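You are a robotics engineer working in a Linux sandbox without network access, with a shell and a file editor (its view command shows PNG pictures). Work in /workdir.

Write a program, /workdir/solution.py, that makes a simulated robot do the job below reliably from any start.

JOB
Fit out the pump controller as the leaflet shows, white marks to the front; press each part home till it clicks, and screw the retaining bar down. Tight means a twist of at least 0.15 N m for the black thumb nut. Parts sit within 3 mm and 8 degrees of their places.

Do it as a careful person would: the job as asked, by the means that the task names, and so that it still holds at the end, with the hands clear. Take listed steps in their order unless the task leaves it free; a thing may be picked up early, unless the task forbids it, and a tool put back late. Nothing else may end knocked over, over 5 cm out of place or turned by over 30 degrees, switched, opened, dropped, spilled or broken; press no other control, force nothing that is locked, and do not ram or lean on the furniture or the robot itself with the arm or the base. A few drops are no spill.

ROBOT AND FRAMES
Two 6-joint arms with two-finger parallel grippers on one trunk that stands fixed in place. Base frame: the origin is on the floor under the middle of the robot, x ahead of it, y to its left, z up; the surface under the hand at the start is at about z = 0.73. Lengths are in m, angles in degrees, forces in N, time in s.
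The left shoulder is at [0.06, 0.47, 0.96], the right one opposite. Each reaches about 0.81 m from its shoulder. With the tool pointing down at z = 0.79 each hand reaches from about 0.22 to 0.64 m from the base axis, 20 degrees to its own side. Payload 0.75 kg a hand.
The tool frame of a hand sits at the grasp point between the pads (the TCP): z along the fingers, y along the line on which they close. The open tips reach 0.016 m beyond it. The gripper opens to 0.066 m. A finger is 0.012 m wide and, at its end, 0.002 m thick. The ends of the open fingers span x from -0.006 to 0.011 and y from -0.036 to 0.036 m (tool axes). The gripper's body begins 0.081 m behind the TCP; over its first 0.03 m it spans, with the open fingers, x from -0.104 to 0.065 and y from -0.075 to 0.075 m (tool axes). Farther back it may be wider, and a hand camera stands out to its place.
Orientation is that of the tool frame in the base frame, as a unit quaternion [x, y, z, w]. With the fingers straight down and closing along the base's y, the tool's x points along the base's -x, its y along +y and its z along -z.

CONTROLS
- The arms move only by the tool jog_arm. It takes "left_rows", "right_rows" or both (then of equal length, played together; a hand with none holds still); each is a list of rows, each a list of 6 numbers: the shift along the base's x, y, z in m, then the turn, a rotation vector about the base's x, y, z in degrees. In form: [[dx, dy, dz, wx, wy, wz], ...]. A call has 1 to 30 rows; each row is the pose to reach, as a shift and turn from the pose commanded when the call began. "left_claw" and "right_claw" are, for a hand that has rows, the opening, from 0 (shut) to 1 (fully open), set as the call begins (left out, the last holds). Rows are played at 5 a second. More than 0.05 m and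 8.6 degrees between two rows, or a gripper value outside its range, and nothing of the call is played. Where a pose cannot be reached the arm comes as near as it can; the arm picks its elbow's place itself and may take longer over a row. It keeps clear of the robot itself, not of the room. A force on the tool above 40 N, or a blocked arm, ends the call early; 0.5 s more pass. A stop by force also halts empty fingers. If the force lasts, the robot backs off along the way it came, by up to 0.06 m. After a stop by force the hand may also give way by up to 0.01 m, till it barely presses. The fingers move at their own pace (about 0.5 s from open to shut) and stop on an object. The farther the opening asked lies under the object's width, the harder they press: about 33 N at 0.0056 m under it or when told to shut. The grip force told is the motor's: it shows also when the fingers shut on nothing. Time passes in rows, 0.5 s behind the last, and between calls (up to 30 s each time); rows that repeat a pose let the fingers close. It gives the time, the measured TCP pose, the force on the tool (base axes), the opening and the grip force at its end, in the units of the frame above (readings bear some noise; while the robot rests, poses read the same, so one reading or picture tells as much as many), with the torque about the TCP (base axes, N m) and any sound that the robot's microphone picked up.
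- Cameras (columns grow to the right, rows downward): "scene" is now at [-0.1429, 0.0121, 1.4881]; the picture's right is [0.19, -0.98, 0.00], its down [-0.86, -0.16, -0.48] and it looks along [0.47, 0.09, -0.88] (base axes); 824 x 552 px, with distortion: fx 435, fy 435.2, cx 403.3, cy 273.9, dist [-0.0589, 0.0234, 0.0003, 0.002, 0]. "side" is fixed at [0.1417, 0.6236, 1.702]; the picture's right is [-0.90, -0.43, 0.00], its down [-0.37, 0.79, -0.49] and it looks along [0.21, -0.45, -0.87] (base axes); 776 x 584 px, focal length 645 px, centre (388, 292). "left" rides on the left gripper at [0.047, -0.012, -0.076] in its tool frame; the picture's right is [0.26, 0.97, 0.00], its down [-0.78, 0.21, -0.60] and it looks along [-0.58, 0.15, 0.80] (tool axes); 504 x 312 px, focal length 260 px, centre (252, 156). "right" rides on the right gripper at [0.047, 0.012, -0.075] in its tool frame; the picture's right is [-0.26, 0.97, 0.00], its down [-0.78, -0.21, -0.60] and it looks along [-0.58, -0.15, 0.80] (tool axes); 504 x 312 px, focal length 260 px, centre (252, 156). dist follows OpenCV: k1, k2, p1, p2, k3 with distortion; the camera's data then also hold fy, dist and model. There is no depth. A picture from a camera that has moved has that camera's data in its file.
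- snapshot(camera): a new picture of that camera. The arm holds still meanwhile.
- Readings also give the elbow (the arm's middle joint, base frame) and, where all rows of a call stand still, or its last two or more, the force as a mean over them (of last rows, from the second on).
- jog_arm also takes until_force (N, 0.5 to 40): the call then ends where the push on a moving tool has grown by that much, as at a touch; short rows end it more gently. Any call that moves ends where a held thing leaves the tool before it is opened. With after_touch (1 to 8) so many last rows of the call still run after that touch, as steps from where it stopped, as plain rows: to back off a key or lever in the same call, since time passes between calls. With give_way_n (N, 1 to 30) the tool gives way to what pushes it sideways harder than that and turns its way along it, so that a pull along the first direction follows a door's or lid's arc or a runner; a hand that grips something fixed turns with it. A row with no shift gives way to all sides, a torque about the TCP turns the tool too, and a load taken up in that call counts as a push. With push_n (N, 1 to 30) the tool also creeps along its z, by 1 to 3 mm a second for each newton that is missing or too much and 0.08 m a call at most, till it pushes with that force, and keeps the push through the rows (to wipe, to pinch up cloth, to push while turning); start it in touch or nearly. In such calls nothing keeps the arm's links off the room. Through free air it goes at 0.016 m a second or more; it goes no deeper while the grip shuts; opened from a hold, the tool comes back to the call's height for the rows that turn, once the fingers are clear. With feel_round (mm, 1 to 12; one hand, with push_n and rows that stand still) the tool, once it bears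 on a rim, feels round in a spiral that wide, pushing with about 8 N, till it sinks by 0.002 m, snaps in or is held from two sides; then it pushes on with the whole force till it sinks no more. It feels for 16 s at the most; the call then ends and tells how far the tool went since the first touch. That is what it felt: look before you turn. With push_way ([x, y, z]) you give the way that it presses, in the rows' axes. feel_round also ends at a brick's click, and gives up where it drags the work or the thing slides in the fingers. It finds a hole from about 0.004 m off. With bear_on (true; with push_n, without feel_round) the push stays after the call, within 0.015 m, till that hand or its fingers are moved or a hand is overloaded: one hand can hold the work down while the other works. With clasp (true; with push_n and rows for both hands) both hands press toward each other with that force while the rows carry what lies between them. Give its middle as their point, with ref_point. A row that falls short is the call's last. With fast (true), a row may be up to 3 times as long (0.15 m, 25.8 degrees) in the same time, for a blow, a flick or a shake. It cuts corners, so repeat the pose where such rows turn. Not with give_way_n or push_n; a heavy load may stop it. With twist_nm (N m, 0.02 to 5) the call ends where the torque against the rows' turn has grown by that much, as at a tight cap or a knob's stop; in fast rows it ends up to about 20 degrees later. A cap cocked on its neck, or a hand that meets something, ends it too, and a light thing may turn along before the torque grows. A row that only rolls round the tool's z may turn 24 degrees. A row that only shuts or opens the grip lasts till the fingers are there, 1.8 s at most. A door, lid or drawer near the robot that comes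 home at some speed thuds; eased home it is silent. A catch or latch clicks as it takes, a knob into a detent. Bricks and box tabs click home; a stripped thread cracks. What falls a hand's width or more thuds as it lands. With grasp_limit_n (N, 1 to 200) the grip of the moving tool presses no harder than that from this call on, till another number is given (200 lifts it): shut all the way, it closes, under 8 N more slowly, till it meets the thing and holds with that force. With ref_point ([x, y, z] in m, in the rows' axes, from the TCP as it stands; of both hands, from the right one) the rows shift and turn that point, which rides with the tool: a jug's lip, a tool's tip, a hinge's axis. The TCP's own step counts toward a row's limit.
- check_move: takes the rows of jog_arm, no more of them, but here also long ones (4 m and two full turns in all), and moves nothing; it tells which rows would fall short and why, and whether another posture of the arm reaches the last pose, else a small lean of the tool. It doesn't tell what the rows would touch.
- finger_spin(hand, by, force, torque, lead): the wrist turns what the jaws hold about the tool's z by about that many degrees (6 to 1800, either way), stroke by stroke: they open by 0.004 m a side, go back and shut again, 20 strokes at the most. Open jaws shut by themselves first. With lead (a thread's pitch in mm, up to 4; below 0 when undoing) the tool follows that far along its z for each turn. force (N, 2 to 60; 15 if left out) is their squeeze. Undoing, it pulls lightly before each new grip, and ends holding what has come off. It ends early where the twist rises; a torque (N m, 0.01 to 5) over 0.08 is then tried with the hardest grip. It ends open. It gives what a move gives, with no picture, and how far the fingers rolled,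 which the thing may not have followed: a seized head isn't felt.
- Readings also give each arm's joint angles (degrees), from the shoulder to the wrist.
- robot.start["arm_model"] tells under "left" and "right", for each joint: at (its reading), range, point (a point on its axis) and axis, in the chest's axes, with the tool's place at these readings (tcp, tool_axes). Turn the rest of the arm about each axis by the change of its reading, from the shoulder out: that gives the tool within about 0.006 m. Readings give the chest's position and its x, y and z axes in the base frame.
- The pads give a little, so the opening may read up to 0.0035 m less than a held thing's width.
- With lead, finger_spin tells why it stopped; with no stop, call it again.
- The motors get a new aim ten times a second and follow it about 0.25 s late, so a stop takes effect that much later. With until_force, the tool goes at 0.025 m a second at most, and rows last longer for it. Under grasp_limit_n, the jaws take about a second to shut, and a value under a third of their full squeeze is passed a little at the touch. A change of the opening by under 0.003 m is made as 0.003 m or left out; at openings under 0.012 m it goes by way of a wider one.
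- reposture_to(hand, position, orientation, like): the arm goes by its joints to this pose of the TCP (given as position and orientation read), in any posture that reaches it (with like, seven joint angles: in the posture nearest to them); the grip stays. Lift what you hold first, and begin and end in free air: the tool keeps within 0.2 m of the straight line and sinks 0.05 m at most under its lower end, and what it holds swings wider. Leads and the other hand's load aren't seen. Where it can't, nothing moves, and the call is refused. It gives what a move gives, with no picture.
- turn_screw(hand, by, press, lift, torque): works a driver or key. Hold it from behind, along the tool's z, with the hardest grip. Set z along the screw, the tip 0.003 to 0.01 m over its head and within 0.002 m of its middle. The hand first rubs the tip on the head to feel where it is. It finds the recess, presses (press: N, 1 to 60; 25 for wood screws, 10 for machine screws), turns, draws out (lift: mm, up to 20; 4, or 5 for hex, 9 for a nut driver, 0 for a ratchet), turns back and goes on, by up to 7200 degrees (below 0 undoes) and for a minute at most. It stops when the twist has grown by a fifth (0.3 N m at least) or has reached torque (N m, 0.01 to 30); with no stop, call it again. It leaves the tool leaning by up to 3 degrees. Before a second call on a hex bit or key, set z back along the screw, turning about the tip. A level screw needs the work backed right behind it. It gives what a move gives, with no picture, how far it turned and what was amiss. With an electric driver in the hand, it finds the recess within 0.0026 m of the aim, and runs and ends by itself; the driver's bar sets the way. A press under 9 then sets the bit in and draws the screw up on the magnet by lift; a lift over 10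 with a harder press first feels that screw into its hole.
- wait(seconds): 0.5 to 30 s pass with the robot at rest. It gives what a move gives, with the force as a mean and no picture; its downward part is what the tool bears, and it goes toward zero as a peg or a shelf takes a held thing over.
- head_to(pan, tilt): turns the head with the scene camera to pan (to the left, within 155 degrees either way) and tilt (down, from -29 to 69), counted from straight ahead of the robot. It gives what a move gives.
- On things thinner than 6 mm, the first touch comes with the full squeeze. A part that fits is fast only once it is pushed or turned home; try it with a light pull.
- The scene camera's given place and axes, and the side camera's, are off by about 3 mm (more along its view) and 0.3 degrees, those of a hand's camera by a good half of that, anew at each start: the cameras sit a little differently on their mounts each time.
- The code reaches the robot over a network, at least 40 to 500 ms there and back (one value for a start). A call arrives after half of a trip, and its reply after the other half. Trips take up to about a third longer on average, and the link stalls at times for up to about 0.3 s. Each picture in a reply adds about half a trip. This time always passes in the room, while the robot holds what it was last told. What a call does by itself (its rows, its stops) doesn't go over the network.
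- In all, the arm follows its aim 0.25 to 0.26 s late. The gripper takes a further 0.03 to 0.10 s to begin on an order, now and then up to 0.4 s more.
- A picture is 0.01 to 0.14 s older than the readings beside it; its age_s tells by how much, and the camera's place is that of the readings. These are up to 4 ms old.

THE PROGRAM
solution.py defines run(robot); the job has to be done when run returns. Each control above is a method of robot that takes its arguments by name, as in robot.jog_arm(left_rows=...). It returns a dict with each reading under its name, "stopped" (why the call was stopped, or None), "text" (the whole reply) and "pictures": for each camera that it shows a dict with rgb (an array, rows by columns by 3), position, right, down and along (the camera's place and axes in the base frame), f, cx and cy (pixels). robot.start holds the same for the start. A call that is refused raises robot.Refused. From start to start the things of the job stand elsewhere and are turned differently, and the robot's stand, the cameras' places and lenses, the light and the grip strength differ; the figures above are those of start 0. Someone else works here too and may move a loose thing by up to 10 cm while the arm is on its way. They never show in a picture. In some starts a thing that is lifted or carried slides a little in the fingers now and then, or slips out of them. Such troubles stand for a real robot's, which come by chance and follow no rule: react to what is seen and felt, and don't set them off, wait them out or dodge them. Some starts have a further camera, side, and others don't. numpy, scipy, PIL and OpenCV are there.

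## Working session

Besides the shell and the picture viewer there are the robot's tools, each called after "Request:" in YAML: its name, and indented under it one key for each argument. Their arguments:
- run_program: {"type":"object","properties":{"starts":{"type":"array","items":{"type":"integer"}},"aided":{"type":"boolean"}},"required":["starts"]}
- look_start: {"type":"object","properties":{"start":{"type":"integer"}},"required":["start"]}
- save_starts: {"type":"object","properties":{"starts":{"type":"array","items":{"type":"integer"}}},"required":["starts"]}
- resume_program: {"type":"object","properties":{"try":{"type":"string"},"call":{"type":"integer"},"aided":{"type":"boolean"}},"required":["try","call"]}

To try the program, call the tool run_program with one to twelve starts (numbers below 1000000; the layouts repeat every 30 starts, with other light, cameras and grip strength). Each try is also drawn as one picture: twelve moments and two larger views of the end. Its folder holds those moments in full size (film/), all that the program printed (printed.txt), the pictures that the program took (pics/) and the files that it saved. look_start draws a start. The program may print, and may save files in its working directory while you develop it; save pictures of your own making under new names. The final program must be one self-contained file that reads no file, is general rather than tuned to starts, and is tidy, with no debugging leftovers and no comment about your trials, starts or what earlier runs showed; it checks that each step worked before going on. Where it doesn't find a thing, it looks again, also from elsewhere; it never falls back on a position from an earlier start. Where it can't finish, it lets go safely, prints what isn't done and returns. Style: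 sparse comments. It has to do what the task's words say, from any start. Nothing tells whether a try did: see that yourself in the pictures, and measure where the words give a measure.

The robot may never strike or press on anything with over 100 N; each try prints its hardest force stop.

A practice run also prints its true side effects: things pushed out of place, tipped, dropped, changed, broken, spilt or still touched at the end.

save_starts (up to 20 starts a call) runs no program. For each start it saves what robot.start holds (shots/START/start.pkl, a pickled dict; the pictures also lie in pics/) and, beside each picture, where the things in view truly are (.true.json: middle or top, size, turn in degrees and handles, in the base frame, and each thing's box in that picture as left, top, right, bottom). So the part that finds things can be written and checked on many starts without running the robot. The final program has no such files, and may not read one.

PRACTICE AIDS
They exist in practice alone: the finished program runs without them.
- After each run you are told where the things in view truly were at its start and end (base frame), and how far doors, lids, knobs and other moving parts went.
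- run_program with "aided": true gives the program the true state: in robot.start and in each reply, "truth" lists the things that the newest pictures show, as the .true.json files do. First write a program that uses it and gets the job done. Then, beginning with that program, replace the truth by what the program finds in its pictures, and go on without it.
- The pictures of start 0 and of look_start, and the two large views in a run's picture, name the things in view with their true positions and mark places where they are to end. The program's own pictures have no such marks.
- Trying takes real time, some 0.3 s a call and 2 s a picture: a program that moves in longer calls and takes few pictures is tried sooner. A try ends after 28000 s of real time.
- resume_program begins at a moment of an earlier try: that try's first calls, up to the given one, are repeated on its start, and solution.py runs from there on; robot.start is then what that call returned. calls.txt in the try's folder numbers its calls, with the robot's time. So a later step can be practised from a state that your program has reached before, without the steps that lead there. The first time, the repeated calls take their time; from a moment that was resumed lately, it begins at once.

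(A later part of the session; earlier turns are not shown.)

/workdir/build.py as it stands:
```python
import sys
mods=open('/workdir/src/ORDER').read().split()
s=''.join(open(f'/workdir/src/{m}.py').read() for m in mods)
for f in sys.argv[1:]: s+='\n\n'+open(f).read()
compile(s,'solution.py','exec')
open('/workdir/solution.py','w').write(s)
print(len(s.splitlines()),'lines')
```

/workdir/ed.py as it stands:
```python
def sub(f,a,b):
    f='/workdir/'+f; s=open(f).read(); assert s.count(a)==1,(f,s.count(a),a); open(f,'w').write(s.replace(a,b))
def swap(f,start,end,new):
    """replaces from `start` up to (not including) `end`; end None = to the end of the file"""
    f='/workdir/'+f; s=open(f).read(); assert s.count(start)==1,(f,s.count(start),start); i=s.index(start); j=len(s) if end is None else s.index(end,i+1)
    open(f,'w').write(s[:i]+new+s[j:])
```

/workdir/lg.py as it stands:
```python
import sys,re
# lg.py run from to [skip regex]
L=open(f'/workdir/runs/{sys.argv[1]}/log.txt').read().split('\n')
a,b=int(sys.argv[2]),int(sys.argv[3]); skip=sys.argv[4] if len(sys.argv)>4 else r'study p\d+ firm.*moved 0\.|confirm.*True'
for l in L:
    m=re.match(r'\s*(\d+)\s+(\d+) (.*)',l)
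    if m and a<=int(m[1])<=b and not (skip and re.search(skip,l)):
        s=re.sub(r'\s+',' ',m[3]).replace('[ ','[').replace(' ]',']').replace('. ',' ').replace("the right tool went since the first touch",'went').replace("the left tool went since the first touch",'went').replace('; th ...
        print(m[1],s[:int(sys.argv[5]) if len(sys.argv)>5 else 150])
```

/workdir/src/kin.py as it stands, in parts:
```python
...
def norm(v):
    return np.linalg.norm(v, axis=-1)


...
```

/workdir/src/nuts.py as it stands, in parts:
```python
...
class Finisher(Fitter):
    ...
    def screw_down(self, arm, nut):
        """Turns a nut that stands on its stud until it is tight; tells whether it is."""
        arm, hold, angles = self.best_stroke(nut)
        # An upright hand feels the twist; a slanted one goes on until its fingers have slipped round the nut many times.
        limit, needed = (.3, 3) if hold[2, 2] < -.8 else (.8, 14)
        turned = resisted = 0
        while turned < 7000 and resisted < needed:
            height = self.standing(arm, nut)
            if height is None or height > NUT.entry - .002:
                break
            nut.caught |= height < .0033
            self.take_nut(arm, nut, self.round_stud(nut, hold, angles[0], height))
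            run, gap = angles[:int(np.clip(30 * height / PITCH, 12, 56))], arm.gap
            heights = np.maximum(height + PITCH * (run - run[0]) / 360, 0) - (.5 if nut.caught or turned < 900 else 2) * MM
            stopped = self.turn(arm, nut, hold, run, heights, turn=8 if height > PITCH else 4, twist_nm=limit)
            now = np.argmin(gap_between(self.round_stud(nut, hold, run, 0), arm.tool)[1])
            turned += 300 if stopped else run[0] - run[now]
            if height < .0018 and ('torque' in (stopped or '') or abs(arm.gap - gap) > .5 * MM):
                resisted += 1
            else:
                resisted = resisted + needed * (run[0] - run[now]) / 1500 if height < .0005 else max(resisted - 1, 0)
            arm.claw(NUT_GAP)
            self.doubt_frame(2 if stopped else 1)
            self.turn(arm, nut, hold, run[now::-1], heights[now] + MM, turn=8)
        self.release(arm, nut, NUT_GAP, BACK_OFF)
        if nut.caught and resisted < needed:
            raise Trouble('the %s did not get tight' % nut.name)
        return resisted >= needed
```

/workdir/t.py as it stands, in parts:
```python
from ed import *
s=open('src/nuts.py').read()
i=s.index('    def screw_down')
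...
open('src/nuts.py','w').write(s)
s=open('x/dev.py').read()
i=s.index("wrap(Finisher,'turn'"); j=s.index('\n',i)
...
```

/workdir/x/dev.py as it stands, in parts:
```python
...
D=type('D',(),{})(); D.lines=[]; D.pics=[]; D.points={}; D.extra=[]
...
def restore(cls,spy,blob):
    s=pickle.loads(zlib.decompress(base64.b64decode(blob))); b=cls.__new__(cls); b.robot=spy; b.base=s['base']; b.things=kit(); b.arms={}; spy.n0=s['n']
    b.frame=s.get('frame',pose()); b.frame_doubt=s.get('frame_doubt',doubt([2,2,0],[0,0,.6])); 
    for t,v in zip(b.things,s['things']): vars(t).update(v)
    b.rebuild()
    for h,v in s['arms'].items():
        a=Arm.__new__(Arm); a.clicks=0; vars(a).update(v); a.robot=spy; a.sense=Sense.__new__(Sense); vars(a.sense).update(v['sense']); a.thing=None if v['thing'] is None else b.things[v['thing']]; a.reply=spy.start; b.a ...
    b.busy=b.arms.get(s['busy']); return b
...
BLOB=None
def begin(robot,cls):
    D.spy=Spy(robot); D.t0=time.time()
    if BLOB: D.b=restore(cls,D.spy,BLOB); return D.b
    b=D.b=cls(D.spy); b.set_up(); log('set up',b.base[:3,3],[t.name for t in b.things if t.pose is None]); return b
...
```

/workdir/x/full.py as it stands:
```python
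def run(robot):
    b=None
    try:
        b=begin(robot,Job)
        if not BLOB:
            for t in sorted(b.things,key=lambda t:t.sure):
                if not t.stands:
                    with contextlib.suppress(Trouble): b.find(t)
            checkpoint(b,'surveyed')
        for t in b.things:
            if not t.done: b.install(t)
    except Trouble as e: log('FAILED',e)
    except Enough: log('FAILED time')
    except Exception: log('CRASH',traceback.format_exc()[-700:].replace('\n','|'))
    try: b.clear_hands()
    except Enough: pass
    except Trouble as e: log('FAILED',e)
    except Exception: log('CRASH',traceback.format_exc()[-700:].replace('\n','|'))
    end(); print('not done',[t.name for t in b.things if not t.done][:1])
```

```bash
cd /workdir; export OMP_NUM_THREADS=1; cat > blob.py <<'EOF'
import pickle,sys,base64,zlib
load=lambda r:pickle.load(open(f'runs/{r}/dev.pkl','rb'))
if len(sys.argv)==2: print({n:p[0] for n,p in load(sys.argv[1])['points'].items()})
else:
    out={}
    for r,n in zip(sys.argv[1::2],map(int,sys.argv[2::2])):
        R=load(r); last=[c[2] for c in R['calls'][:n-R['n0']] if 'time' in c[2]][-1]
        out[tuple(last['left_position'])+tuple(last['right_position'])]=base64.b64encode(zlib.compress(R['points'][n][1])); print(r,n,R['points'][n][0])
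    open('x/blob.py','w').write('BLOB=%r\n'%out)
EOF
python - <<'EOF'
from ed import *
sub('x/dev.py',"D.b=restore(cls,D.spy,BLOB)","D.b=restore(cls,D.spy,BLOB[min(BLOB,key=lambda k:norm(np.r_[robot.start['left_position'],robot.start['right_position']]-k))])")
EOF
python blob.py 038_start81 730 038_start63 1128 038_start41 466 038_start28 $(python blob.py 038_start28 | grep -o "[0-9]*: 'done retaining bar" | cut -d: -f1); python build.py x/dev.py x/blob.py x/full.py
```

```text
038_start81 730 done retaining bar
038_start63 1128 released
038_start41 466 done retaining bar
038_start28 470 done retaining bar
2210 lines
```

Request:
resume_program:
  try: "038_start81"
  call: 730
  aided: true

```text
start 81: the program ran to its end; ended at 3188 s after 967 calls; force stops 0; side effects: none; picture: runs/043_start81/film.png
truly, at the start (base frame, m): retaining bar middle [0.487, 0.31, 0.756], turned -90.0 degrees; red plug-in card middle [0.617, 0.264, 0.793], turned -90.0 degrees; yellow plug-in card middle [0.617, 0.399, 0.793], turned -90.0 degrees; blue plug-in card middle [0.617, 0.311, 0.793], turned 90.0 degrees; black plug-in card middle [0.617, 0.219, 0.793], turned -90.0 degrees; orange plug-in card middle [0.617, 0.354, 0.793], turned -90.0 degrees; supply module middle [0.47, -0.396, 0.76], turned -20.0 degrees; amber relay middle [0.474, -0.186, 0.75], turned -148.0 degrees; amber relay middle [0.556, -0.312, 0.75], turned -28.0 degrees; green terminal plug middle [0.454, -0.253, 0.748], turned -85.0 degrees; grey terminal plug middle [0.619, -0.252, 0.748], turned -180.0 degrees; black thumb nut middle [0.535, -0.247, 0.747], turned 45.0 degrees; black thumb nut middle [0.453, -0.033, 0.747], turned -101.0 degrees; controller kit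 board middle [0.562, 0.0, 0.745], turned -90.0 degrees; controller frame middle [0.592, 0.0, 0.807], turned -90.0 degrees
truly, at the end (base frame, m): retaining bar middle [0.633, 0.068, 0.859], turned -89.0 degrees; red plug-in card middle [0.594, 0.131, 0.819], turned -90.0 degrees; yellow plug-in card middle [0.594, 0.099, 0.819], turned -90.0 degrees; blue plug-in card middle [0.595, 0.067, 0.819], turned -90.0 degrees; black plug-in card middle [0.595, 0.035, 0.819], turned -90.0 degrees; orange plug-in card middle [0.595, 0.003, 0.819], turned -90.0 degrees; supply module middle [0.624, -0.077, 0.798], turned -89.0 degrees; amber relay middle [0.648, -0.138, 0.788], turned -90.0 degrees; amber relay middle [0.596, -0.139, 0.787], turned -90.0 degrees; green terminal plug middle [0.541, -0.073, 0.78], turned -90.0 degrees; grey terminal plug middle [0.541, -0.133, 0.779], turned -89.0 degrees; black thumb nut middle [0.632, 0.159, 0.87], turned 16.0 degrees; black thumb nut middle [0.634, -0.025, 0.87], turned 166.0 degrees
1697 calls 2636 s
not done []
```

Request:
resume_program:
  try: "038_start28"
  call: 470
  aided: true

```text
start 28: the program ran to its end; ended at 1438 s after 270 calls; force stops 0; side effects: none; picture: runs/044_start28/film.png
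truly, at the start (base frame, m): retaining bar middle [0.287, 0.41, 0.756], turned -90.0 degrees; red plug-in card middle [0.417, 0.364, 0.793], turned -90.0 degrees; yellow plug-in card middle [0.417, 0.499, 0.793], turned -90.0 degrees; blue plug-in card middle [0.417, 0.411, 0.793], turned 90.0 degrees; black plug-in card middle [0.417, 0.319, 0.793], turned -90.0 degrees; orange plug-in card middle [0.417, 0.454, 0.793], turned -90.0 degrees; supply module middle [0.448, -0.374, 0.755], turned -93.0 degrees; amber relay middle [0.416, -0.111, 0.75], turned -114.0 degrees; amber relay middle [0.306, -0.156, 0.75], turned 77.0 degrees; green terminal plug middle [0.252, -0.053, 0.748], turned -156.0 degrees; grey terminal plug middle [0.248, -0.175, 0.748], turned -126.0 degrees; black thumb nut middle [0.247, 0.012, 0.747], turned 77.0 degrees; black thumb nut middle [0.335, -0.11, 0.747], turned -151.0 degrees; controller frame middle [0.392, 0.1, 0.807], turned -90.0 degrees; controller kit board middle [0.362, 0.1, 0.745], turned -90.0 degrees; controller leaflet middle [0.707, 0.328, 0.863], turned -90.0 degrees
truly, at the end (base frame, m): retaining bar middle [0.429, 0.165, 0.859], turned 90.0 degrees; red plug-in card middle [0.392, 0.228, 0.819], turned -90.0 degrees; yellow plug-in card middle [0.391, 0.196, 0.819], turned -90.0 degrees; blue plug-in card middle [0.392, 0.164, 0.819], turned -90.0 degrees; black plug-in card middle [0.391, 0.132, 0.819], turned -90.0 degrees; orange plug-in card middle [0.392, 0.1, 0.819], turned -90.0 degrees; supply module middle [0.42, 0.02, 0.798], turned -90.0 degrees; amber relay middle [0.392, -0.042, 0.788], turned -90.0 degrees; amber relay middle [0.444, -0.042, 0.788], turned -90.0 degrees; green terminal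 plug middle [0.337, 0.025, 0.779], turned -91.0 degrees; grey terminal plug middle [0.337, -0.035, 0.779], turned -90.0 degrees; black thumb nut middle [0.43, 0.072, 0.87], turned 49.0 degrees; black thumb nut middle [0.43, 0.256, 0.87], turned -172.0 degrees
740 calls 998 s
not done []
```

```bash
cd /workdir; python lg.py 043_start81 730 2000 'frame|study|confirm|look|lined|plan' 110 | grep -E "turned|rise|stroke|point" | awk '/rise/{h=$7; next} {print h, $0}' | cut -c1-75 | awk 'NR<32 || NR>70'; python lg.py 044_start28 470 2000 'frame|study|confirm|look|lined|plan' 110 | grep -E "turned|rise|stroke|point" | awk '/rise/{h=$7; next} {print h, $0}' | cut -c1-75
```

```text
 760 ## point over left thumb nut
 779 ## point released
 779 stroke left 30.00 18.00 -78.00
4.65 786  turned 0.30 - hand 96 nut 97 gap 20.8>20.8 tz 0.14 [-0 0.3 2.1] [
5.55 793  turned 0.30 - hand 96 nut 95 gap 21.1>20.8 tz 0.08 [0.4 1.1 5.] [
5.25 799  turned 0.30 - hand 96 nut 94 gap 21.7>21.4 tz 0.10 [0.3 0.9 3.5] 
5.14 805  turned 0.30 - hand 97 nut 96 gap 22.0>22.0 tz 0.09 [0.3 0.4 3.4] 
4.86 812  turned 0.30 - hand 96 nut 96 gap 22.3>22.3 tz 0.08 [0.2 1.6 2.] [
4.46 819  turned 0.30 - hand 96 nut 97 gap 22.3>22.3 tz -0.11 [0.6 1.6 1.5]
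4.39 827  turned 0.30 - hand 96 nut 97 gap 20.8>20.8 tz 0.07 [-0.3 -2.6 4.]
3.88 835  turned 0.30 - hand 96 nut 94 gap 21.1>21.1 tz 0.12 [-0 0.8 0.8] [
3.79 841  turned 0.30 - hand 96 nut 94 gap 21.7>21.4 tz 0.16 [0 1.5 0.2] [-
3.89 847  turned 0.30 - hand 96 nut 95 gap 22.0>22.0 tz 0.09 [-0.2 1.2 -0.2
3.62 853  turned 0.30 - hand 96 nut 95 gap 22.3>22.3 tz 0.05 [0.1 0.4 1.3] 
3.52 859  turned 0.30 - hand 96 nut 95 gap 22.3>22.3 tz 0.13 [-0 0.8 1.3] [
3.19 867  turned 0.30 - hand 96 nut 96 gap 21.7>21.7 tz 0.01 [-0.4 1.4 1.] 
2.91 875  turned 0.30 - hand 96 nut 98 gap 21.1>21.1 tz 0.12 [-0.4 1 -2.7] 
2.71 883  turned 0.30 - hand 96 nut 95 gap 21.1>21.1 tz 0.13 [0.4 0.5 0.8] 
2.38 889  turned 0.30 - hand 96 nut 95 gap 21.7>21.7 tz 0.09 [0.3 0.6 0.5] 
2.19 895  turned 0.30 - hand 96 nut 96 gap 22.0>22.0 tz 0.13 [0.1 1 0.8] [-
2.12 902  turned 0.30 - hand 96 nut 96 gap 22.3>22.3 tz 0.10 [-0 0.3 -0.6] 
1.78 908  turned 0.30 - hand 96 nut 96 gap 22.0>22.0 tz 0.12 [0.1 1.1 0.9] 
1.64 914  turned 0.30 - hand 96 nut 97 gap 21.7>21.7 tz 0.04 [0.1 1.4 -1.] 
1.54 920  turned 0.30 - hand 96 nut 96 gap 21.1>20.8 tz 0.11 [-0.2 1.3 0.2]
1.10 926  turned 0.30 - hand 96 nut 95 gap 21.1>20.8 tz 0.12 [0.1 0.8 0.2] 
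0.93 933  turned 0.30 STOP hand 64 nut 55 gap 21.4>20.8 tz -0.45 [0.9 1.2 -
0.77 943  turned 0.30 STOP hand 24 nut 5 gap 22.3>20.8 tz -0.39 [0.7 1.2 1.
1.13 951  turned 0.30 STOP hand 25 nut 2 gap 22.3>21.1 tz -0.48 [-0.2 1.1 0
1.13 955 ## point done left thumb nut
1.13 966 ## point over right thumb nut
1.13 983 ## point released
2.31 1252  turned 0.80 - hand 24 nut 24 gap 20.8>20.8 tz 0.12 [-0.4 -0.6 2.
2.30 1258  turned 0.80 - hand 24 nut 25 gap 22.3>22.3 tz 0.12 [-0.1 -0.1 1.
2.34 1265  turned 0.80 - hand 24 nut 24 gap 21.1>20.8 tz 0.11 [-0.1 -0.3 2.
2.18 1271  turned 0.80 - hand 24 nut 24 gap 22.3>22.3 tz 0.14 [-0.3 -0.5 1.
2.31 1279  turned 0.80 - hand 24 nut 22 gap 21.1>21.1 tz 0.12 [0.3 0.1 2.9]
1.84 1287  turned 0.80 - hand 24 nut 24 gap 22.0>22.0 tz 0.10 [0.8 0.5 3.4]
1.77 1293  turned 0.80 - hand 24 nut 20 gap 21.4>21.1 tz 0.15 [0.3 0.3 3.8]
1.94 1299  turned 0.80 - hand 24 nut 24 gap 22.3>22.3 tz 0.11 [0.2 -0 2.3] 
1.89 1306  turned 0.80 - hand 24 nut 22 gap 21.4>21.1 tz 0.12 [0.2 0 3.1] [
1.72 1314  turned 0.80 - hand 23 nut 24 gap 22.3>22.3 tz 0.21 [-0.3 -0.4 -0
2.04 1321  turned 0.80 - hand 24 nut 21 gap 21.4>21.1 tz 0.12 [0.2 0.2 3.2]
1.93 1329  turned 0.80 - hand 23 nut 25 gap 22.3>22.3 tz 0.18 [-0.5 -1 -0.3
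2.05 1336  turned 0.80 - hand 24 nut 20 gap 21.4>21.1 tz 0.12 [0.5 0.3 2.] 
1.58 1343  turned 0.80 - hand 24 nut 25 gap 22.0>22.0 tz 0.13 [-0 -0.4 0.4]
1.37 1350  turned 0.80 - hand 24 nut 23 gap 21.4>21.4 tz 0.13 [0.3 -0.2 0.9
1.42 1357  turned 0.80 - hand 23 nut 23 gap 22.0>22.0 tz 0.13 [0.3 -0.3 1.5
1.15 1365  turned 0.80 - hand 24 nut 23 gap 22.0>21.7 tz 0.07 [0.1 -0 0.9] 
1.72 1373  turned 0.80 - hand 24 nut 28 gap 21.4>21.1 tz 0.12 [0.8 0.3 4.9]
1.43 1380  turned 0.80 - hand 24 nut 23 gap 22.3>22.3 tz 0.12 [-0 -0.5 1.6]
1.45 1387  turned 0.80 - hand 24 nut 24 gap 20.8>20.8 tz 0.09 [0.2 -0.1 1.6
0.86 1394  turned 0.80 - hand 24 nut 24 gap 22.3>22.3 tz 0.21 [-0.2 -0.2 -0
1.08 1400  turned 0.80 - hand 24 nut 23 gap 21.1>21.1 tz 0.02 [0.8 0.3 2.8]
1.28 1406  turned 0.80 - hand 24 nut 24 gap 22.0>22.0 tz 0.09 [0.5 0.4 1.5]
0.76 1413  turned 0.80 - hand 24 nut 22 gap 21.7>21.4 tz 0.13 [0 -0.3 -0.1]
0.87 1421  turned 0.80 - hand 24 nut 24 gap 22.0>22.0 tz 0.12 [-0.3 -0.5 0.
0.94 1428  turned 0.80 - hand 24 nut 24 gap 21.7>21.7 tz 0.13 [0.2 -0.3 1.4
1.15 1435  turned 0.80 - hand 24 nut 24 gap 21.4>21.4 tz 0.10 [0.1 -0.1 1.3
1.22 1443  turned 0.80 - hand 24 nut 24 gap 22.3>22.3 tz 0.12 [0.8 0.1 2.3]
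1.16 1449  turned 0.80 - hand 24 nut 24 gap 20.8>20.8 tz 0.11 [-0.4 -0.6 0.
0.60 1456  turned 0.80 - hand 24 nut 24 gap 22.3>22.3 tz 0.13 [0.4 -0.1 0.4
0.56 1463  turned 0.80 - hand 24 nut 24 gap 20.8>20.8 tz 0.12 [-0.1 -0.7 1.
0.77 1470  turned 0.80 - hand 24 nut 24 gap 22.3>22.3 tz 0.08 [0.2 -0.4 0.8
0.51 1476  turned 0.80 - hand 24 nut 23 gap 21.4>21.1 tz 0.11 [0.5 0.1 1.3]
0.61 1482  turned 0.80 - hand 24 nut 24 gap 22.0>22.0 tz 0.10 [0.6 0.2 1.8]
0.63 1489  turned 0.80 - hand 24 nut 23 gap 22.0>22.0 tz 0.07 [0.4 0.3 3.] 
0.50 1497  turned 0.80 - hand 24 nut 26 gap 21.4>21.4 tz 0.14 [-0.4 -0.8 3.
0.47 1504  turned 0.80 - hand 24 nut 23 gap 22.3>22.3 tz 0.27 [0 -0.4 -0.2]
0.21 1510  turned 0.80 - hand 24 nut 24 gap 20.8>20.8 tz 0.08 [0.3 -0.4 0.1
0.46 1517  turned 0.80 - hand 24 nut 24 gap 22.3>22.3 tz 0.10 [0.4 -0.1 1.]
0.22 1525  turned 0.80 - hand 24 nut 24 gap 21.1>21.1 tz 0.13 [0.2 -0.5 0.6
0.50 1533  turned 0.80 - hand 24 nut 24 gap 22.0>22.0 tz 0.09 [0.4 -0.4 2.9
0.09 1540  turned 0.80 - hand 24 nut 23 gap 21.4>21.4 tz -0.11 [0.4 -0.1 0.
0.24 1548  turned 0.80 - hand 24 nut 36 gap 22.0>20.8 tz 0.19 [0 -1.1 -0.2]
0.10 1556  turned 0.80 - hand 24 nut 25 gap 22.3>22.3 tz 0.20 [-0.2 -1 -0.2
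0.20 1562  turned 0.80 - hand 24 nut 20 gap 21.1>20.8 tz 0.21 [-0.1 -0.9 -0
0 1568  turned 0.80 - hand 24 nut 26 gap 22.3>22.3 tz 0.26 [0.3 -0.4 -0.3] 
0.05 1574  turned 0.80 - hand 24 nut 19 gap 21.4>20.8 tz 0.22 [-0.2 -0.9 -0
0 1581  turned 0.80 - hand 24 nut 23 gap 22.3>22.0 tz 0.12 [0.4 -0 0.5] [11
0 1589  turned 0.80 - hand 24 nut 21 gap 21.4>21.1 tz 0.10 [0.5 -0.1 0.2] [
0 1596  turned 0.80 - hand 24 nut 24 gap 22.0>22.0 tz 0.12 [0.4 -0.3 0.9] [
0 1603  turned 0.80 - hand 24 nut 20 gap 21.7>21.4 tz 0.15 [0.5 -0 0.1] [13
0 1610  turned 0.80 - hand 24 nut 23 gap 22.0>22.0 tz 0.24 [0.7 -0.4 0.6] [
0 1617  turned 0.80 - hand 24 nut 15 gap 21.4>20.8 tz 0.21 [0.1 -0.6 -0.3] 
0 1625  turned 0.80 - hand 24 nut 2 gap 22.3>20.8 tz 0.10 [0.4 -0.1 -0.2] [
0 1633  turned 0.80 - hand 24 nut 0 gap 22.3>20.8 tz 0.17 [1.8 0.9 6.2] [11
0 1641  turned 0.80 - hand 24 nut 1 gap 22.3>20.8 tz 0.35 [1.1 0.4 1.1] [14
0 1648  turned 0.80 - hand 24 nut 2 gap 22.3>21.1 tz 0.13 [0.6 -0.2 -0.3] [
0 1654  turned 0.80 - hand 24 nut 4 gap 22.3>21.4 tz 0.18 [0.5 -0.3 -0.1] [
0 1660  turned 0.80 - hand 24 nut 0 gap 22.0>21.4 tz 0.13 [0.6 -0.2 0.3] [1
0 1666  turned 0.80 - hand 24 nut 1 gap 22.0>21.4 tz 0.15 [0.8 0.3 0.1] [14
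0 1672  turned 0.80 - hand 24 nut 4 gap 22.0>22.0 tz 0.17 [0.3 -0.2 -0.] [1
0 1678  turned 0.80 - hand 24 nut 7 gap 21.4>22.3 tz 0.26 [0.3 -0.8 -0.5] [
0 1684  turned 0.80 - hand 24 nut 20 gap 20.8>21.1 tz 0.23 [0.6 -0.7 -0.6] 
0 1692  turned 0.80 - hand 23 nut 0 gap 22.3>21.1 tz 0.24 [1 0.3 0.8] [13.4
0 1696 ## point done right thumb nut
0 1697 ## point end
 482 ## point over left thumb nut
 500 ## point released
 500 stroke left 0.00 138.00 -192.00
5.56 507  turned 0.30 - hand 330 nut 332 gap 21.7>21.3 tz 0.05 [-0.4 0.3 2.
3.58 515  turned 0.30 - hand 330 nut 327 gap 21.7>21.3 tz -0.01 [-0 0.2 1.6
2.85 524  turned 0.30 - hand 330 nut 329 gap 22.2>22.2 tz 0.02 [0.1 0.3 2.5
2.22 533  turned 0.30 - hand 330 nut 331 gap 21.7>21.7 tz 0.03 [-1.3 0.2 0.
1.52 541  turned 0.30 - hand 330 nut 327 gap 21.3>20.9 tz 0.00 [-0.3 0.1 0.
0.69 549  turned 0.30 - hand 144 nut 143 gap 22.0>22.0 tz -0.01 [0.3 -0.2 0
0.46 555  turned 0.30 - hand 96 nut 96 gap 22.2>22.2 tz 0.06 [0.5 0.2 0.9] 
0.32 561  turned 0.30 - hand 66 nut 66 gap 22.0>22.0 tz 0.12 [0 -0.5 -0.4] 
0.21 567  turned 0.30 - hand 66 nut 66 gap 21.5>21.3 tz 0.07 [0.4 -0.6 -0.2
0 573  turned 0.30 - hand 66 nut 66 gap 22.2>22.2 tz 0.00 [0.6 1 -0.9] [-5.
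0 580  turned 0.30 - hand 66 nut 65 gap 21.1>20.9 tz 0.05 [0.4 -0.3 0.1] [-
0 587  turned 0.30 STOP hand 56 nut 32 gap 22.2>20.7 tz -0.17 [0.6 0.8 0.1]
0 594  turned 0.30 STOP hand 11 nut 1 gap 21.9>20.7 tz -0.15 [0.5 0.1 -0.1]
0.07 601  turned 0.30 STOP hand 20 nut 7 gap 21.9>20.9 tz -0.07 [0.6 -0.2 -
0.07 605 ## point done left thumb nut
0.07 616 ## point over right thumb nut
0.07 626 ## point released
0.07 626 stroke left 0.00 120.00 -210.00
3.78 635  turned 0.30 - hand 330 nut 329 gap 22.2>22.2 tz 0.05 [-0.8 0.2 2.
3.39 643  turned 0.30 - hand 330 nut 331 gap 21.9>21.7 tz 0.05 [-0.3 0.3 3.
3.12 653  turned 0.30 - hand 330 nut 326 gap 21.3>20.9 tz 0.00 [-0.2 0.1 1.
2.29 661  turned 0.30 - hand 330 nut 329 gap 22.0>22.0 tz 0.06 [0.3 -0.2 2.
1.67 670  turned 0.30 - hand 330 nut 331 gap 22.0>22.0 tz 0.02 [-0.1 0.1 1.
0.63 679  turned 0.30 - hand 132 nut 131 gap 20.7>20.7 tz 0.06 [-0.9 -0.5 1
0.48 686  turned 0.30 - hand 102 nut 103 gap 21.1>20.9 tz 0.01 [-0.6 -0.6 -
0.45 693  turned 0.30 - hand 90 nut 89 gap 21.7>21.5 tz 0.06 [0 -0.2 -1.] [
0.14 701  turned 0.30 - hand 66 nut 66 gap 21.5>21.5 tz 0.07 [0.2 0 -1.1] [
0.18 707  turned 0.30 - hand 66 nut 67 gap 22.2>22.2 tz 0.01 [0.8 0.2 0.5] 
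0 713  turned 0.30 - hand 64 nut 63 gap 21.1>20.9 tz 0.20 [0 -0.5 -0.1] [-7
0 720  turned 0.30 STOP hand 39 nut 16 gap 22.2>20.7 tz -0.01 [0.4 0.7 -0.8
0 728  turned 0.30 STOP hand 4 nut 6 gap 21.5>21.3 tz -0.10 [-0 0.2 -1.8] [
0 735  turned 0.30 STOP hand 7 nut 5 gap 20.7>20.9 tz -0.15 [-0.7 1.5 -2.3]
0 739 ## point done right thumb nut
0 740 ## point end
```

```bash
cd /workdir; python - <<'EOF'
from ed import *
sub('src/nuts.py','else (.8, 14)','else (.8, 20)')
sub('src/nuts.py','if height < .0018 and','if height < .0025 and')
EOF
wc -l src/*.py; cat src/kin.py src/solids.py src/place.py
```

```text
   323 src/arm.py
   278 src/base.py
    74 src/fallen.py
   201 src/find.py
   166 src/fit.py
   143 src/kin.py
   101 src/main.py
    96 src/nuts.py
   123 src/parts.py
    55 src/place.py
    87 src/plan.py
   288 src/solids.py
   124 src/work.py
  2059 total
import contextlib
import functools
import itertools

import numpy as np
import cv2
from scipy.optimize import linear_sum_assignment
from scipy.spatial import ConvexHull
from scipy.spatial.transform import Rotation

X, Y, Z = np.eye(3)
HANDS = ('left', 'right')
MM, DEG = .001, np.pi / 180
rng = np.random.default_rng(1)


class Trouble(Exception):
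    """A step did not work."""


class Lost(Exception):
    """The thing has left the fingers."""


# Poses are 4 x 4 matrices, twists a shift and a rotation vector; most helpers also take stacks of them.

def norm(v):
    return np.linalg.norm(v, axis=-1)


def unit(v):
    return np.asarray(v, float) / norm(v)[..., None]


def skew(v):
    return np.cross(np.eye(3), np.asarray(v, float)[..., None, :])


def pose(p=(0, 0, 0), R=np.eye(3)):
    p, R = np.asarray(p, float), np.asarray(R, float)
    T = np.zeros(np.broadcast_shapes(p.shape[:-1], R.shape[:-2]) + (4, 4))
    T[..., :3, :3], T[..., :3, 3], T[..., 3, 3] = R, p, 1
    return T


def screw(twist):
    twist = np.asarray(twist, float)
    W, a = skew(twist[..., 3:]), norm(twist[..., 3:])[..., None, None] + 1e-5
    b, c = (1 - np.cos(a)) / a ** 2, (a - np.sin(a)) / a ** 3
    return pose(((np.eye(3) + b * W + c * W @ W) @ twist[..., :3, None])[..., 0], np.eye(3) + np.sin(a) / a * W + b * W @ W)


def unscrew(T):
    w = Rotation.from_matrix(T[:3, :3]).as_rotvec()
    return np.r_[np.linalg.solve(screw(np.c_[np.eye(3), [w] * 3])[:, :3, 3].T, T[:3, 3]), w]


def rot(axis, deg):
    W, a = skew(unit(axis)), np.radians(deg)[..., None, None]
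    return np.eye(3) + np.sin(a) * W + (1 - np.cos(a)) * W @ W


def inv(M):
    return np.linalg.inv(M)


def apply(T, points):
    points = np.asarray(points, float)
    return points @ np.swapaxes(T[..., :3, :3], -1, -2) + (T[..., None, :3, 3] if points.ndim > 1 else T[..., :3, 3])


def shifted(T, d):
    return pose(T[..., :3, 3] + d, T[..., :3, :3])


def adjoint(T):
    R = T[:3, :3]
    return np.block([[R, skew(T[:3, 3]) @ R], [np.zeros((3, 3)), R]])


def carried(T, spread):
    """A covariance of twists in T's own axes, in the axes that T is given in."""
    return adjoint(T) @ spread @ adjoint(T).T


def doubt(shift, turn):
    """The covariance of a twist from its deviations in mm and degrees."""
    return np.diag(np.r_[np.ones(3) * shift * MM, np.ones(3) * turn * DEG] ** 2)


def turn_between(A, B):
    return Rotation.from_matrix(B[..., :3, :3] @ np.swapaxes(A[..., :3, :3], -1, -2)).as_rotvec()


def gap_between(A, B):
    """Distance in mm and angle in degrees."""
    return norm(B[..., :3, 3] - A[..., :3, 3]) / MM, norm(turn_between(A, B)) / DEG


def between(A, B, share):
    turned = screw(np.multiply.outer(share, np.r_[0, 0, 0, turn_between(A, B)]))[..., :3, :3] @ A[:3, :3]
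    return pose(A[:3, 3] + np.multiply.outer(share, B[:3, 3] - A[:3, 3]), turned)


def grid(*axes):
    return [a.ravel() for a in np.meshgrid(*axes, indexing='ij')]


DOWN = np.diag([-1., 1, -1])
SHOULDER = {'left': np.array([.06, .47, .96]), 'right': np.array([.06, -.47, .96])}
SIGN = {'left': np.array([-1, 1, 1, -1, 1, -1]), 'right': np.ones(6)}
UPPER, FORE, HAND, CRANK = .3059, .3, .2, 11.31
LOWEST, HIGHEST = np.array([[-150, -98, 26, -168, 10, -168], [150, 68, 172, 168, 120, 168]]) * DEG
FLANGE = np.array([[0., 0, 1], [0, 1, 0], [-1, 0, 0]])


def chain(hand, q):
    """Joint points, joint axes and tool pose in the base frame."""
    d = np.moveaxis(q, -1, 0) / DEG
    R1 = rot(Z, d[0])
    elbow = SHOULDER[hand] + R1 @ rot(Y, d[1] + CRANK) @ Z * UPPER
    R3 = R1 @ rot(Y, d[1] + d[2] - 90)
    wrist = elbow + R3 @ X * FORE
    R5 = R3 @ rot(X, d[3]) @ rot(Y, d[4])
    points = np.stack(np.broadcast_arrays(SHOULDER[hand], SHOULDER[hand], elbow, wrist, wrist, wrist), -2)
    axes = np.stack([R1 @ Z, R1 @ Y, R1 @ Y, R3 @ X, R5 @ Y, R5 @ X], -2)
    return points, axes, pose(wrist + R5 @ X * HAND, R5 @ rot(X, d[5]) @ FLANGE)


def solve(hand, T, least_bend=0):
    """Joint angles for a tool pose in the base frame; out of reach, the elbow is stretched."""
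    w = T[..., :3, 3] - HAND * T[..., :3, 2] - SHOULDER[hand]
    yaw = np.arctan2(w[..., 1], w[..., 0])
    bend = np.arccos(np.clip((norm(w) ** 2 - UPPER ** 2 - FORE ** 2) / (2 * UPPER * FORE), -1, np.cos(least_bend * DEG)))
    lean = np.arctan2(norm(w[..., :2]), w[..., 2]) - np.arctan2(FORE * np.sin(bend), UPPER + FORE * np.cos(bend))
    M = np.swapaxes(rot(Z, yaw / DEG) @ rot(Y, (lean + bend) / DEG - 90), -1, -2) @ T[..., :3, :3] @ FLANGE.T
    return np.stack([yaw, lean - CRANK * DEG, bend + CRANK * DEG, np.arctan2(M[..., 1, 0], -M[..., 2, 0]),
                     np.arccos(np.clip(M[..., 0, 0], -1, 1)), np.arctan2(M[..., 0, 1], M[..., 0, 2])], -1)


def jacobian(hand, q):
    points, axes, T = chain(hand, q)
    return np.vstack([np.cross(axes, T[:3, 3] - points).T, axes.T])


class Solid:
    """The convex hull of some corners (mm); weight tells how much its edges count in a fit."""

    def __init__(self, corners, colour, weight=1.):
        self.corners, self.colour, self.weight = np.asarray(corners, float), np.array(colour, float), weight
        hull = ConvexHull(self.corners)
        faces = hull.equations * [1, 1, 1, -1]
        kind = (faces[:, :3] @ faces[:, :3].T > .9999).argmax(1)
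        self.planes = faces[np.unique(kind)]
        self.edges = [np.delete(s, k) for i, s in enumerate(hull.simplices) for k, j in enumerate(hull.neighbors[i])
                      if j > i and kind[i] != kind[j]]


def prism(outline, z0, z1, colour, weight=1.):
    return Solid([(x, y, z) for z in (z0, z1) for x, y in outline], colour, weight)


def oblong(x0, x1, y0, y1):
    return [(x0, y0), (x1, y0), (x1, y1), (x0, y1)]


def box(x0, x1, y0, y1, z0, z1, colour, weight=1.):
    return prism(oblong(x0, x1, y0, y1), z0, z1, colour, weight)


def disc(x, y, r, n):
    a = np.arange(n) * 2 * np.pi / n
    return np.c_[x + r * np.cos(a), y + r * np.sin(a)]


def ring(outer, inner, z0, z1, colour, weight=1.):
    return [prism([outer[i - 1], outer[i], inner[i], inner[i - 1]], z0, z1, colour, weight) for i in range(len(outer))]


class Model:
    """Solids given in mm, kept in m, with points along their edges."""

    def __init__(self, solids, spacing=1.5):
        self.solids = solids
        most = max(len(s.planes) for s in solids)
        self.planes = np.array([np.vstack([s.planes] + [s.planes[:1]] * (most - len(s.planes))) for s in solids]) * [1, 1, 1, .001]
        self.low = np.array([s.corners.min(0) for s in solids]) / 1000
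        self.high = np.array([s.corners.max(0) for s in solids]) / 1000
        self.colours = np.array([s.colour for s in solids])
        self.corners = np.vstack([s.corners for s in solids]) / 1000
        first = np.cumsum([0] + [len(s.corners) for s in solids])
        rows = []
        for k, s in enumerate(solids):
            for a, b in s.edges if s.weight else ():
                n = int(np.linalg.norm(s.corners[a] - s.corners[b]) / spacing)
                rows += [(a + first[k], b + first[k], (i + .5) / n, s.weight, k) for i in range(n)]
        rows = np.array(rows).reshape(-1, 5)
        self.ends, self.along, self.weights, self.owner = rows[:, :2].astype(int), rows[:, 2], rows[:, 3], rows[:, 4].astype(int)
        a, b = self.corners[self.ends[:, 0]], self.corners[self.ends[:, 1]]
        self.points, self.tangents = a + (b - a) * self.along[:, None], unit(b - a)

    def cast(self, origin, rays):
        """Distance, solid and face normal of the first thing each ray meets."""
        depth, which, normal = np.full(len(rays), np.inf), np.full(len(rays), -1), np.zeros((len(rays), 3))
        step = 1 / np.where(np.abs(rays) < 1e-9, 1e-9, rays).astype('f4')
        near, far = np.float32(0), np.float32(np.inf)
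        for k in range(3):
            a = np.outer(step[:, k], (self.low[:, k] - origin[k]).astype('f4'))
            b = np.outer(step[:, k], (self.high[:, k] - origin[k]).astype('f4'))
            near, far = np.maximum(near, np.minimum(a, b)), np.minimum(far, np.maximum(a, b))
        i, j = np.nonzero(near <= far)
        rate = np.einsum('nfk,nk->nf', self.planes[j, :, :3], rays[i])
        rate[np.abs(rate) < 1e-12] = 1e-12
        t = (self.planes[..., 3] - self.planes[..., :3] @ origin)[j] / rate
        enter = np.where(rate < 0, t, -np.inf)
        face, t0 = enter.argmax(1), enter.max(1)
        hit = np.flatnonzero((t0 < np.where(rate > 0, t, np.inf).min(1)) & (t0 > 0))
        hit = hit[np.argsort(-t0[hit])]
        depth[i[hit]], which[i[hit]], normal[i[hit]] = t0[hit], j[hit], self.planes[j[hit], face[hit], :3]
        return depth, which, normal

    def distance(self, points, within):
        """A lower bound of each point's distance to the model, below zero inside it."""
        p = points.reshape(-1, 3)
        d = np.full(len(p), within)
        x, y, z = np.ascontiguousarray(p.T)
        for k in np.flatnonzero(np.all((self.low < p.max(0) + within) & (self.high > p.min(0) - within), 1)):
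            low, high = self.low[k] - within, self.high[k] + within
            i = np.flatnonzero((z < high[2]) & (y > low[1]) & (y < high[1]) & (x > low[0]) & (x < high[0]))
            d[i] = np.minimum(d[i], (self.planes[k, :, :3] @ p[i].T - self.planes[k, :, 3:]).max(0))
        return d.reshape(points.shape[:-1])

    def skin(self, spacing):
        """Points about this far apart (mm) on the model's surface."""
        points = [self.corners]
        for s in self.solids:
            for a, b, c in s.corners[ConvexHull(s.corners).simplices]:
                n = int(max(norm(a - b), norm(b - c), norm(c - a)) / spacing * 2) + 1
                u, v = grid(np.arange(n + 1), np.arange(n + 1))
                points.append((a + np.outer(u, b - a) / n + np.outer(v, c - a) / n)[u + v <= n] * MM)
        points = np.vstack(points)
        points = points[self.distance(points, MM) > -.1 * MM]
        outermost = points[np.argsort(-norm(points - points.mean(0)))]
        return outermost[np.unique(np.floor(outermost / (spacing * MM)), axis=0, return_index=True)[1]]


class Picture:
    def __init__(self, data):
        self.rgb = np.asarray(data['rgb'])[..., :3]
        self.told = pose(data['position'], Rotation.from_matrix(np.array([data['right'], data['down'], data['along']]).T).as_matrix())
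        self.f = np.array([data['f'], data.get('fy', data['f'])])
        self.centre = np.array([data['cx'], data['cy']]) - .5
        self.dist = np.asarray(data.get('dist', np.zeros(5)), float)
        self.size = np.array(self.rgb.shape[1::-1])
        self.tone = cv2.GaussianBlur(np.sqrt(self.rgb.astype('f4') + 6) * 16, (0, 0), .6)
        self.hidden = np.zeros(self.rgb.shape[:2], bool)
        self.blurs = {}
        self.near_bias = 0  # above zero, near edges count more than far ones

    def blurred(self, width):
        if width not in self.blurs:
            self.blurs[width] = cv2.GaussianBlur(self.tone, (0, 0), width)
        return self.blurs[width]

    def cover(self, model, T, margin):
        """The pixels that a model takes up, widened by a margin."""
        mask = np.zeros(self.rgb.shape[:2], 'u1')
        for s in model.solids:
            px = np.clip(self.pixels(apply(T, s.corners * MM)), -2e4, 2e4)
            cv2.fillConvexPoly(mask, cv2.convexHull(np.rint(px * 16).astype('i4')), 1, shift=4)
        return cv2.dilate(mask, cv2.getStructuringElement(cv2.MORPH_ELLIPSE, (2 * margin + 1,) * 2)) > 0

    def warp(self, u):
        k1, k2, p1, p2, k3 = self.dist
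        x, y = u[..., 0], u[..., 1]
        r = np.minimum(x * x + y * y, 2.5)
        g = 1 + r * (k1 + r * (k2 + r * k3))
        return np.stack([x * g + 2 * p1 * x * y + p2 * (r + 2 * x * x), y * g + p1 * (r + 2 * y * y) + 2 * p2 * x * y], -1)

    def pixels(self, q):
        """Pixels of points given in the camera's own axes."""
        u = q[..., :2] / np.maximum(q[..., 2:], 1e-4)
        return (self.warp(u) if self.dist.any() else u) * self.f + self.centre

    def rays(self, px):
        goal = u = (np.asarray(px, float) - self.centre) / self.f
        for _ in range(8 * int(self.dist.any())):
            u = u + goal - self.warp(u)
        return unit(np.concatenate([u, np.ones_like(u[..., :1])], -1))

    def shows(self, px, margin=2):
        inside = np.all((px > margin) & (px < self.size - 1 - margin), -1)
        at = np.clip(np.rint(px), 0, self.size - 1).astype(int)
        return inside & ~self.hidden[at[..., 1], at[..., 0]]

    def sample(self, px, image=None):
        image = self.tone if image is None else image
        flat = np.asarray(px, 'f4').reshape(-1, 2)
        rows = np.vstack([flat, np.zeros((-len(flat) % 256 or 256, 2), 'f4')]).reshape(-1, 256, 2)
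        got = cv2.remap(image, rows, None, cv2.INTER_LINEAR, borderMode=cv2.BORDER_REPLICATE)
        return got.reshape(-1, *image.shape[2:])[:len(flat)].reshape(np.shape(px)[:-1] + image.shape[2:])


def trace(things, rays):
    """Casts camera rays at (model, pose in the camera) pairs: depth, colour, normal, thing."""
    depth, colour = np.full(len(rays), np.inf), np.full((len(rays), 3), np.nan)
    normal, thing = np.zeros((len(rays), 3)), np.full(len(rays), -1)
    for k, (model, T) in enumerate(things):
        d, which, n = model.cast(inv(T)[:3, 3], rays @ T[:3, :3])
        m = d < depth
        depth[m], colour[m], normal[m], thing[m] = d[m], model.colours[which[m]], n[m] @ T[:3, :3].T, k
    return depth, colour, normal, thing


class Outline:
    """The visible edge points of the first of some things, with the colour step across each."""

    def __init__(self, pic, things, most=900):
        model, T = things[0]
        q = apply(T, model.points)
        px = pic.pixels(q)
        way = pic.pixels(q + model.tangents @ T[:3, :3].T * .001) - px
        length = norm(way)
        i = np.flatnonzero((q[:, 2] > .02) & pic.shows(px, 3) & (length > 1e-3))
        share, extent = np.cumsum(length[i] * np.sqrt(model.weights[i])), length ** pic.near_bias
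        extent *= len(i) / (extent[i].sum() + 1e-9)
        if len(i) > 3 * most:
            i, extent = i[np.unique(np.searchsorted(share, np.linspace(0, share[-1], 3 * most)))], np.ones(len(px))
        across = way[i, ::-1] * [1, -1] / length[i, None]
        d, c, n, _ = (v.reshape(2, len(i), *v.shape[1:]) for v in trace(things, pic.rays(np.vstack([px[i] - .25 * across, px[i] + .25 * across]))))
        far = norm(q[i])
        slack = .0006 + far * .004
        seen = (d.min(0) > far - slack) & (d.min(0) < far + 2 * slack)
        step = np.sqrt(c[1] + 6) * 16 - np.sqrt(c[0] + 6) * 16
        same = norm(step) < 1
        seen &= ~(same & (np.sum(n[0] * n[1], 1) > .8))
        self.index, self.px, self.across = i[seen], px[i][seen], across[seen]
        self.step, self.crease = np.nan_to_num(step[seen]), same[seen]
        self.points = model.points[self.index]
        self.weights = model.weights[self.index] * np.where(self.crease, .4, 1.) * extent[self.index]

    def response(self, slope):
        """How well colour slopes (points, ..., 3) suit the expected steps; hue counts more than brightness."""
        trust = np.clip((norm(self.step) - 25) / 50, 0, .9).reshape((-1,) + (1,) * (slope.ndim - 2))
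        signed = np.einsum('n...c,nc->n...', slope, unit(self.step - .7 * self.step.mean(1, keepdims=True) + 1e-6))
        return trust * np.maximum(signed, 0) + (1 - trust) * norm(slope)

    def peaks(self, pic, span):
        """Offsets across each edge point at which the picture has an edge, and their strengths."""
        s = np.arange(-span - 1.5, span + 1.6, .5)
        at = self.px[:, None] + s[:, None] * self.across[:, None]
        v = pic.sample(at)
        r = self.response(v[:, 3:] - v[:, :-3]) * pic.shows(at[:, 3:], 0) * pic.shows(at[:, :-3], 0)
        a, b, c = r[:, :-2], r[:, 1:-1], r[:, 2:]
        top = (b > a) & (b >= c) & (b > 5)
        offset = (s[3:] + s[:-3])[1:-1] / 2 + .25 * (a - c) / np.minimum(a - 2 * b + c, -1e-6) * top
        return offset, top * b ** 2 / (b ** 2 + 18 ** 2)


def pull(offset, strength, shift, width):
    """The offset that each edge point is drawn to, and how firmly."""
    w = strength ** 2 * np.exp(-.5 * ((offset - shift[:, None]) / width) ** 2)
    total = w.sum(1)
    return (w * offset).sum(1) / (total + 1e-9), total / (total + .15)


def edge_rates(pic, T, outline):
    """Change of each edge point's offset with a twist of the thing."""
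    moved = pic.pixels(apply(T @ screw(np.eye(6) * 1e-5), outline.points)) - pic.pixels(apply(T, outline.points))
    return np.einsum('knc,nc->nk', moved, outline.across) / 1e-5


def search(pic, things, spread, keep=1):
    """Poses of the first thing, within a covariance, at which its edges roughly suit the picture."""
    T = things[0][1]
    edges = Outline(pic, things, most=110)
    if len(edges.px) < 12:
        return [T]
    root = np.linalg.cholesky(spread)
    J = edge_rates(pic, T, edges) @ root
    sizes, ways = np.linalg.eigh(J.T @ J / len(J))
    sizes = np.sqrt(np.maximum(sizes, 1e-6))
    best, reach = np.zeros((1, 6)), np.full(6, 1.2)
    for blur in (4, 2.4, 1.4)[int(np.sum(sizes.max() < np.array([8, 3]))):]:
        count = int(np.clip(np.prod(1 + 2 * reach * sizes / blur) * 4, 200, 14000 if len(best) == 1 else 3000))
        u = np.repeat(best, count // len(best), 0)
        u = np.vstack([best, u + rng.normal(size=u.shape) * reach * np.clip(sizes / blur * 2, .3, 1)])
        score = []
        for some in np.array_split(u, len(u) // 1000 + 1):
            px = pic.pixels(apply(T @ screw(some @ (root @ ways).T), edges.points)).transpose(1, 0, 2)
            step = edges.across[:, None] * blur
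            r = edges.response(pic.sample(px + step, pic.blurred(blur)) - pic.sample(px - step, pic.blurred(blur)))
            score.append(edges.weights @ np.where(pic.shows(px), r / (r + 25), .15) / edges.weights.sum())
        score, chosen = np.concatenate(score) - .002 * norm(u) ** 2, []
        for _ in range(keep if blur < 2 else 3 * keep):
            chosen.append(u[score.argmax()])
            score[norm((u - chosen[-1]) * sizes) < 1.5 * blur] -= 1
        best, reach = np.array(chosen), np.minimum(reach, blur / sizes * .7)
    return list(T @ screw(best @ (root @ ways).T))


class Fit:
    """A thing's pose in a camera, drawn to the picture's edges from `start` and held by a guess and its covariance."""

    def __init__(self, pic, things, spread, start=None, spans=(4, 2.5, 2), edges_of=Outline):
        model, guess = things[0]
        self.pose, self.score, self.length, self.knowledge = guess if start is None else start, 0, 0, np.zeros((6, 6))
        for span in spans:
            edges = edges_of(pic, [(model, self.pose)] + things[1:])
            if len(edges.px) < 12:
                self.score = 0
                break
            offset, strength = edges.peaks(pic, span)
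            J, away, d = edge_rates(pic, self.pose, edges), unscrew(inv(guess) @ self.pose), np.zeros(6)
            self.length = len(np.unique(np.rint(edges.px / 4), axis=0)) * 3
            weights = edges.weights * min(self.length / 5, 150) / len(J)
            for width in np.geomspace(span / 1.5, max(.7, span / 4), 5):
                drawn, firm = pull(offset, strength, J @ d, width)
                self.knowledge, push = J.T @ (J * (firm * weights)[:, None]), J.T @ (firm * weights * drawn)
                d = np.linalg.solve(self.knowledge + inv(spread), push - np.linalg.solve(spread, away))
            self.pose = self.pose @ screw(d)
            self.score = pull(offset, strength, J @ d, .7)[1] @ weights / weights.sum()
        away = unscrew(inv(guess) @ self.pose)
        self.surprise = away @ np.linalg.solve(spread, away)
        self.noise = inv(self.knowledge + inv(doubt(100, 30)))
        self.measured = self.pose @ screw(self.noise @ np.linalg.solve(spread, away))


def best_fit(pic, things, spread, keep=2):
    fits = [Fit(pic, things, spread, start) for start in search(pic, things, spread, keep) + [None]]
    return max(fits, key=lambda f: f.score - .002 * f.surprise)


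BLUE, GREEN, METAL, BLACK, WOOD, WHITE = (105, 145, 180), (60, 115, 70), (200, 205, 205), (45, 43, 45), (215, 170, 120), (235, 235, 235)
TABLE = (195, 200, 190)
CARDS = {'red': (190, 50, 55), 'yellow': (210, 190, 55), 'blue': (45, 78, 170), 'black': (55, 57, 61), 'orange': (210, 115, 50)}
PLUGS = {'green': (85, 185, 110), 'grey': (160, 160, 168)}
SLOT_Y = dict(zip(CARDS, (128, 96, 64, 32, 0)))
RACK_Y = (220, 265, 310, 355, 400)
POSTS = [(38, 156), (38, -28)]
PCB, RIM, POST_TOP, STUD_TOP = 24.2, 34, 115, 135


def keyed(x, y, half, front, back):
    return [(x - half, y - front), (x + half, y - back), (x + half, y + back), (x - half, y + front)]


def socket(x, y, half, front, back, colour):
    outer = oblong(x - half - 3.7, x + half + 3.7, y - back - 3.7, y + back + 3.7)
    return ring(outer, keyed(x, y, half, front, back), PCB, RIM, colour) + [prism(outer, PCB, PCB + 1.5, colour, weight=0)]


def board_solids():
    """The table and the kit board with its rack and cradles, from the frame's middle on the board's top; x is away from the front."""
    S = [box(-195, 135, -440, 440, -2, 0, BLUE, weight=.5), box(-195, 135, -440, 440, -10, -2, (90, 80, 70), weight=0),
         box(-230, 520, -640, 640, -40, -10, TABLE, weight=0)]
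    S += [box(-29.6, 80, y + 1.7 * b, y + 8.7 * b, 0, 19.9, BLACK) for y in RACK_Y for b in (-1, 1)]
    S += [box(-129.8, -80.2, y - 3.9, y + 3.9, 0, 11.8, WOOD) for y in (250, 370)]
    S += [box(-22.9, -7.1, y - 3.6, y + 3.6, 0, 8.6, WOOD) for y in (-218.8, -251.6, -289.3, -322)]
    S += [box(50.4, 70.2, y - 3.6, y + 3.6, 0, 8.6, WOOD) for y in (-220.8, -249.6)]
    S += [box(x - 3.6, x + 3.6, -315, -295.4, 0, 8.6, WOOD) for x in (46.1, 74.8)]
    S += [box(27, 74.4, y - 3.6, y + 3.6, 0, 8.6, WOOD) for y in (-369.6, -401.8)]
    return S + [box(-190.2, -178.2, 265.5, 415.5, -.5, .1, (205, 205, 200), weight=.3), prism(disc(120, -425, 4.7, 8), 0, 2, METAL, weight=0)]


def frame_solids():
    S = [box(-79.8, 79.8, -169.6, 169.6, 6, 21.8, METAL), box(-74.8, 74.8, -164.6, 164.6, 21.8, PCB, GREEN)]
    for name, y in SLOT_Y.items():
        S += [box(-40.6, 24.7, y - 4.9, y + 4.9, PCB, RIM, BLACK), box(-36.5, 20.5, y - 1.9, y + 1.9, 33, 34.1, (220, 170, 70), weight=.5),
              box(-72.4, -59.7, y - 8.5, y + 8.5, 24, PCB + .15, CARDS[name])]
        for a, b in (1, 1), (1, -1), (-1, 1), (-1, -1):
            flare = [(x * a, y + v * b, z) for x in (45.5, 51.5) for v, z in ((1.2, 86), (6.1, 86), (4, 94.3), (6.1, 94.3))]
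            S += [box(45.5 * a, 51 * a, y + 1.2 * b, y + 6.1 * b, 34, 86, (190, 190, 175), weight=.3), Solid(flare, (220, 220, 205), weight=.4)]
    S += [box(50.8 * a, 54.7 * a, -31.6, 159.9, PCB, 87.7, (85, 112, 98)) for a in (-1, 1)]
    for x, y in POSTS:
        S += [prism(disc(x, y, 5.75, 6), PCB, POST_TOP, (150, 120, 20)), prism(disc(x, y, 2.5, 6), POST_TOP, STUD_TOP, METAL, weight=.5)]
    S += socket(-55, -75, 4.35, 9.3, 12.4, PLUGS['green']) + socket(-55, -135, 4.35, 9.3, 12.4, PLUGS['grey'])
    return S + socket(0, -142, 6.35, 7.3, 10.3, BLACK) + socket(52.2, -142, 6.35, 7.3, 10.3, BLACK) + socket(28.1, -80, 20.4, 9.3, 12.3, BLACK)


def solids_at(model, T, trust=1.):
    return [Solid(apply(T, s.corners * MM) / MM, s.colour, s.weight * trust) for s in model.solids]


BOARD, FRAME = Model(board_solids()), Model(frame_solids())
FIXED, GROUND = Model(BOARD.solids + FRAME.solids), Model(BOARD.solids[:3] + FRAME.solids[:2])
```

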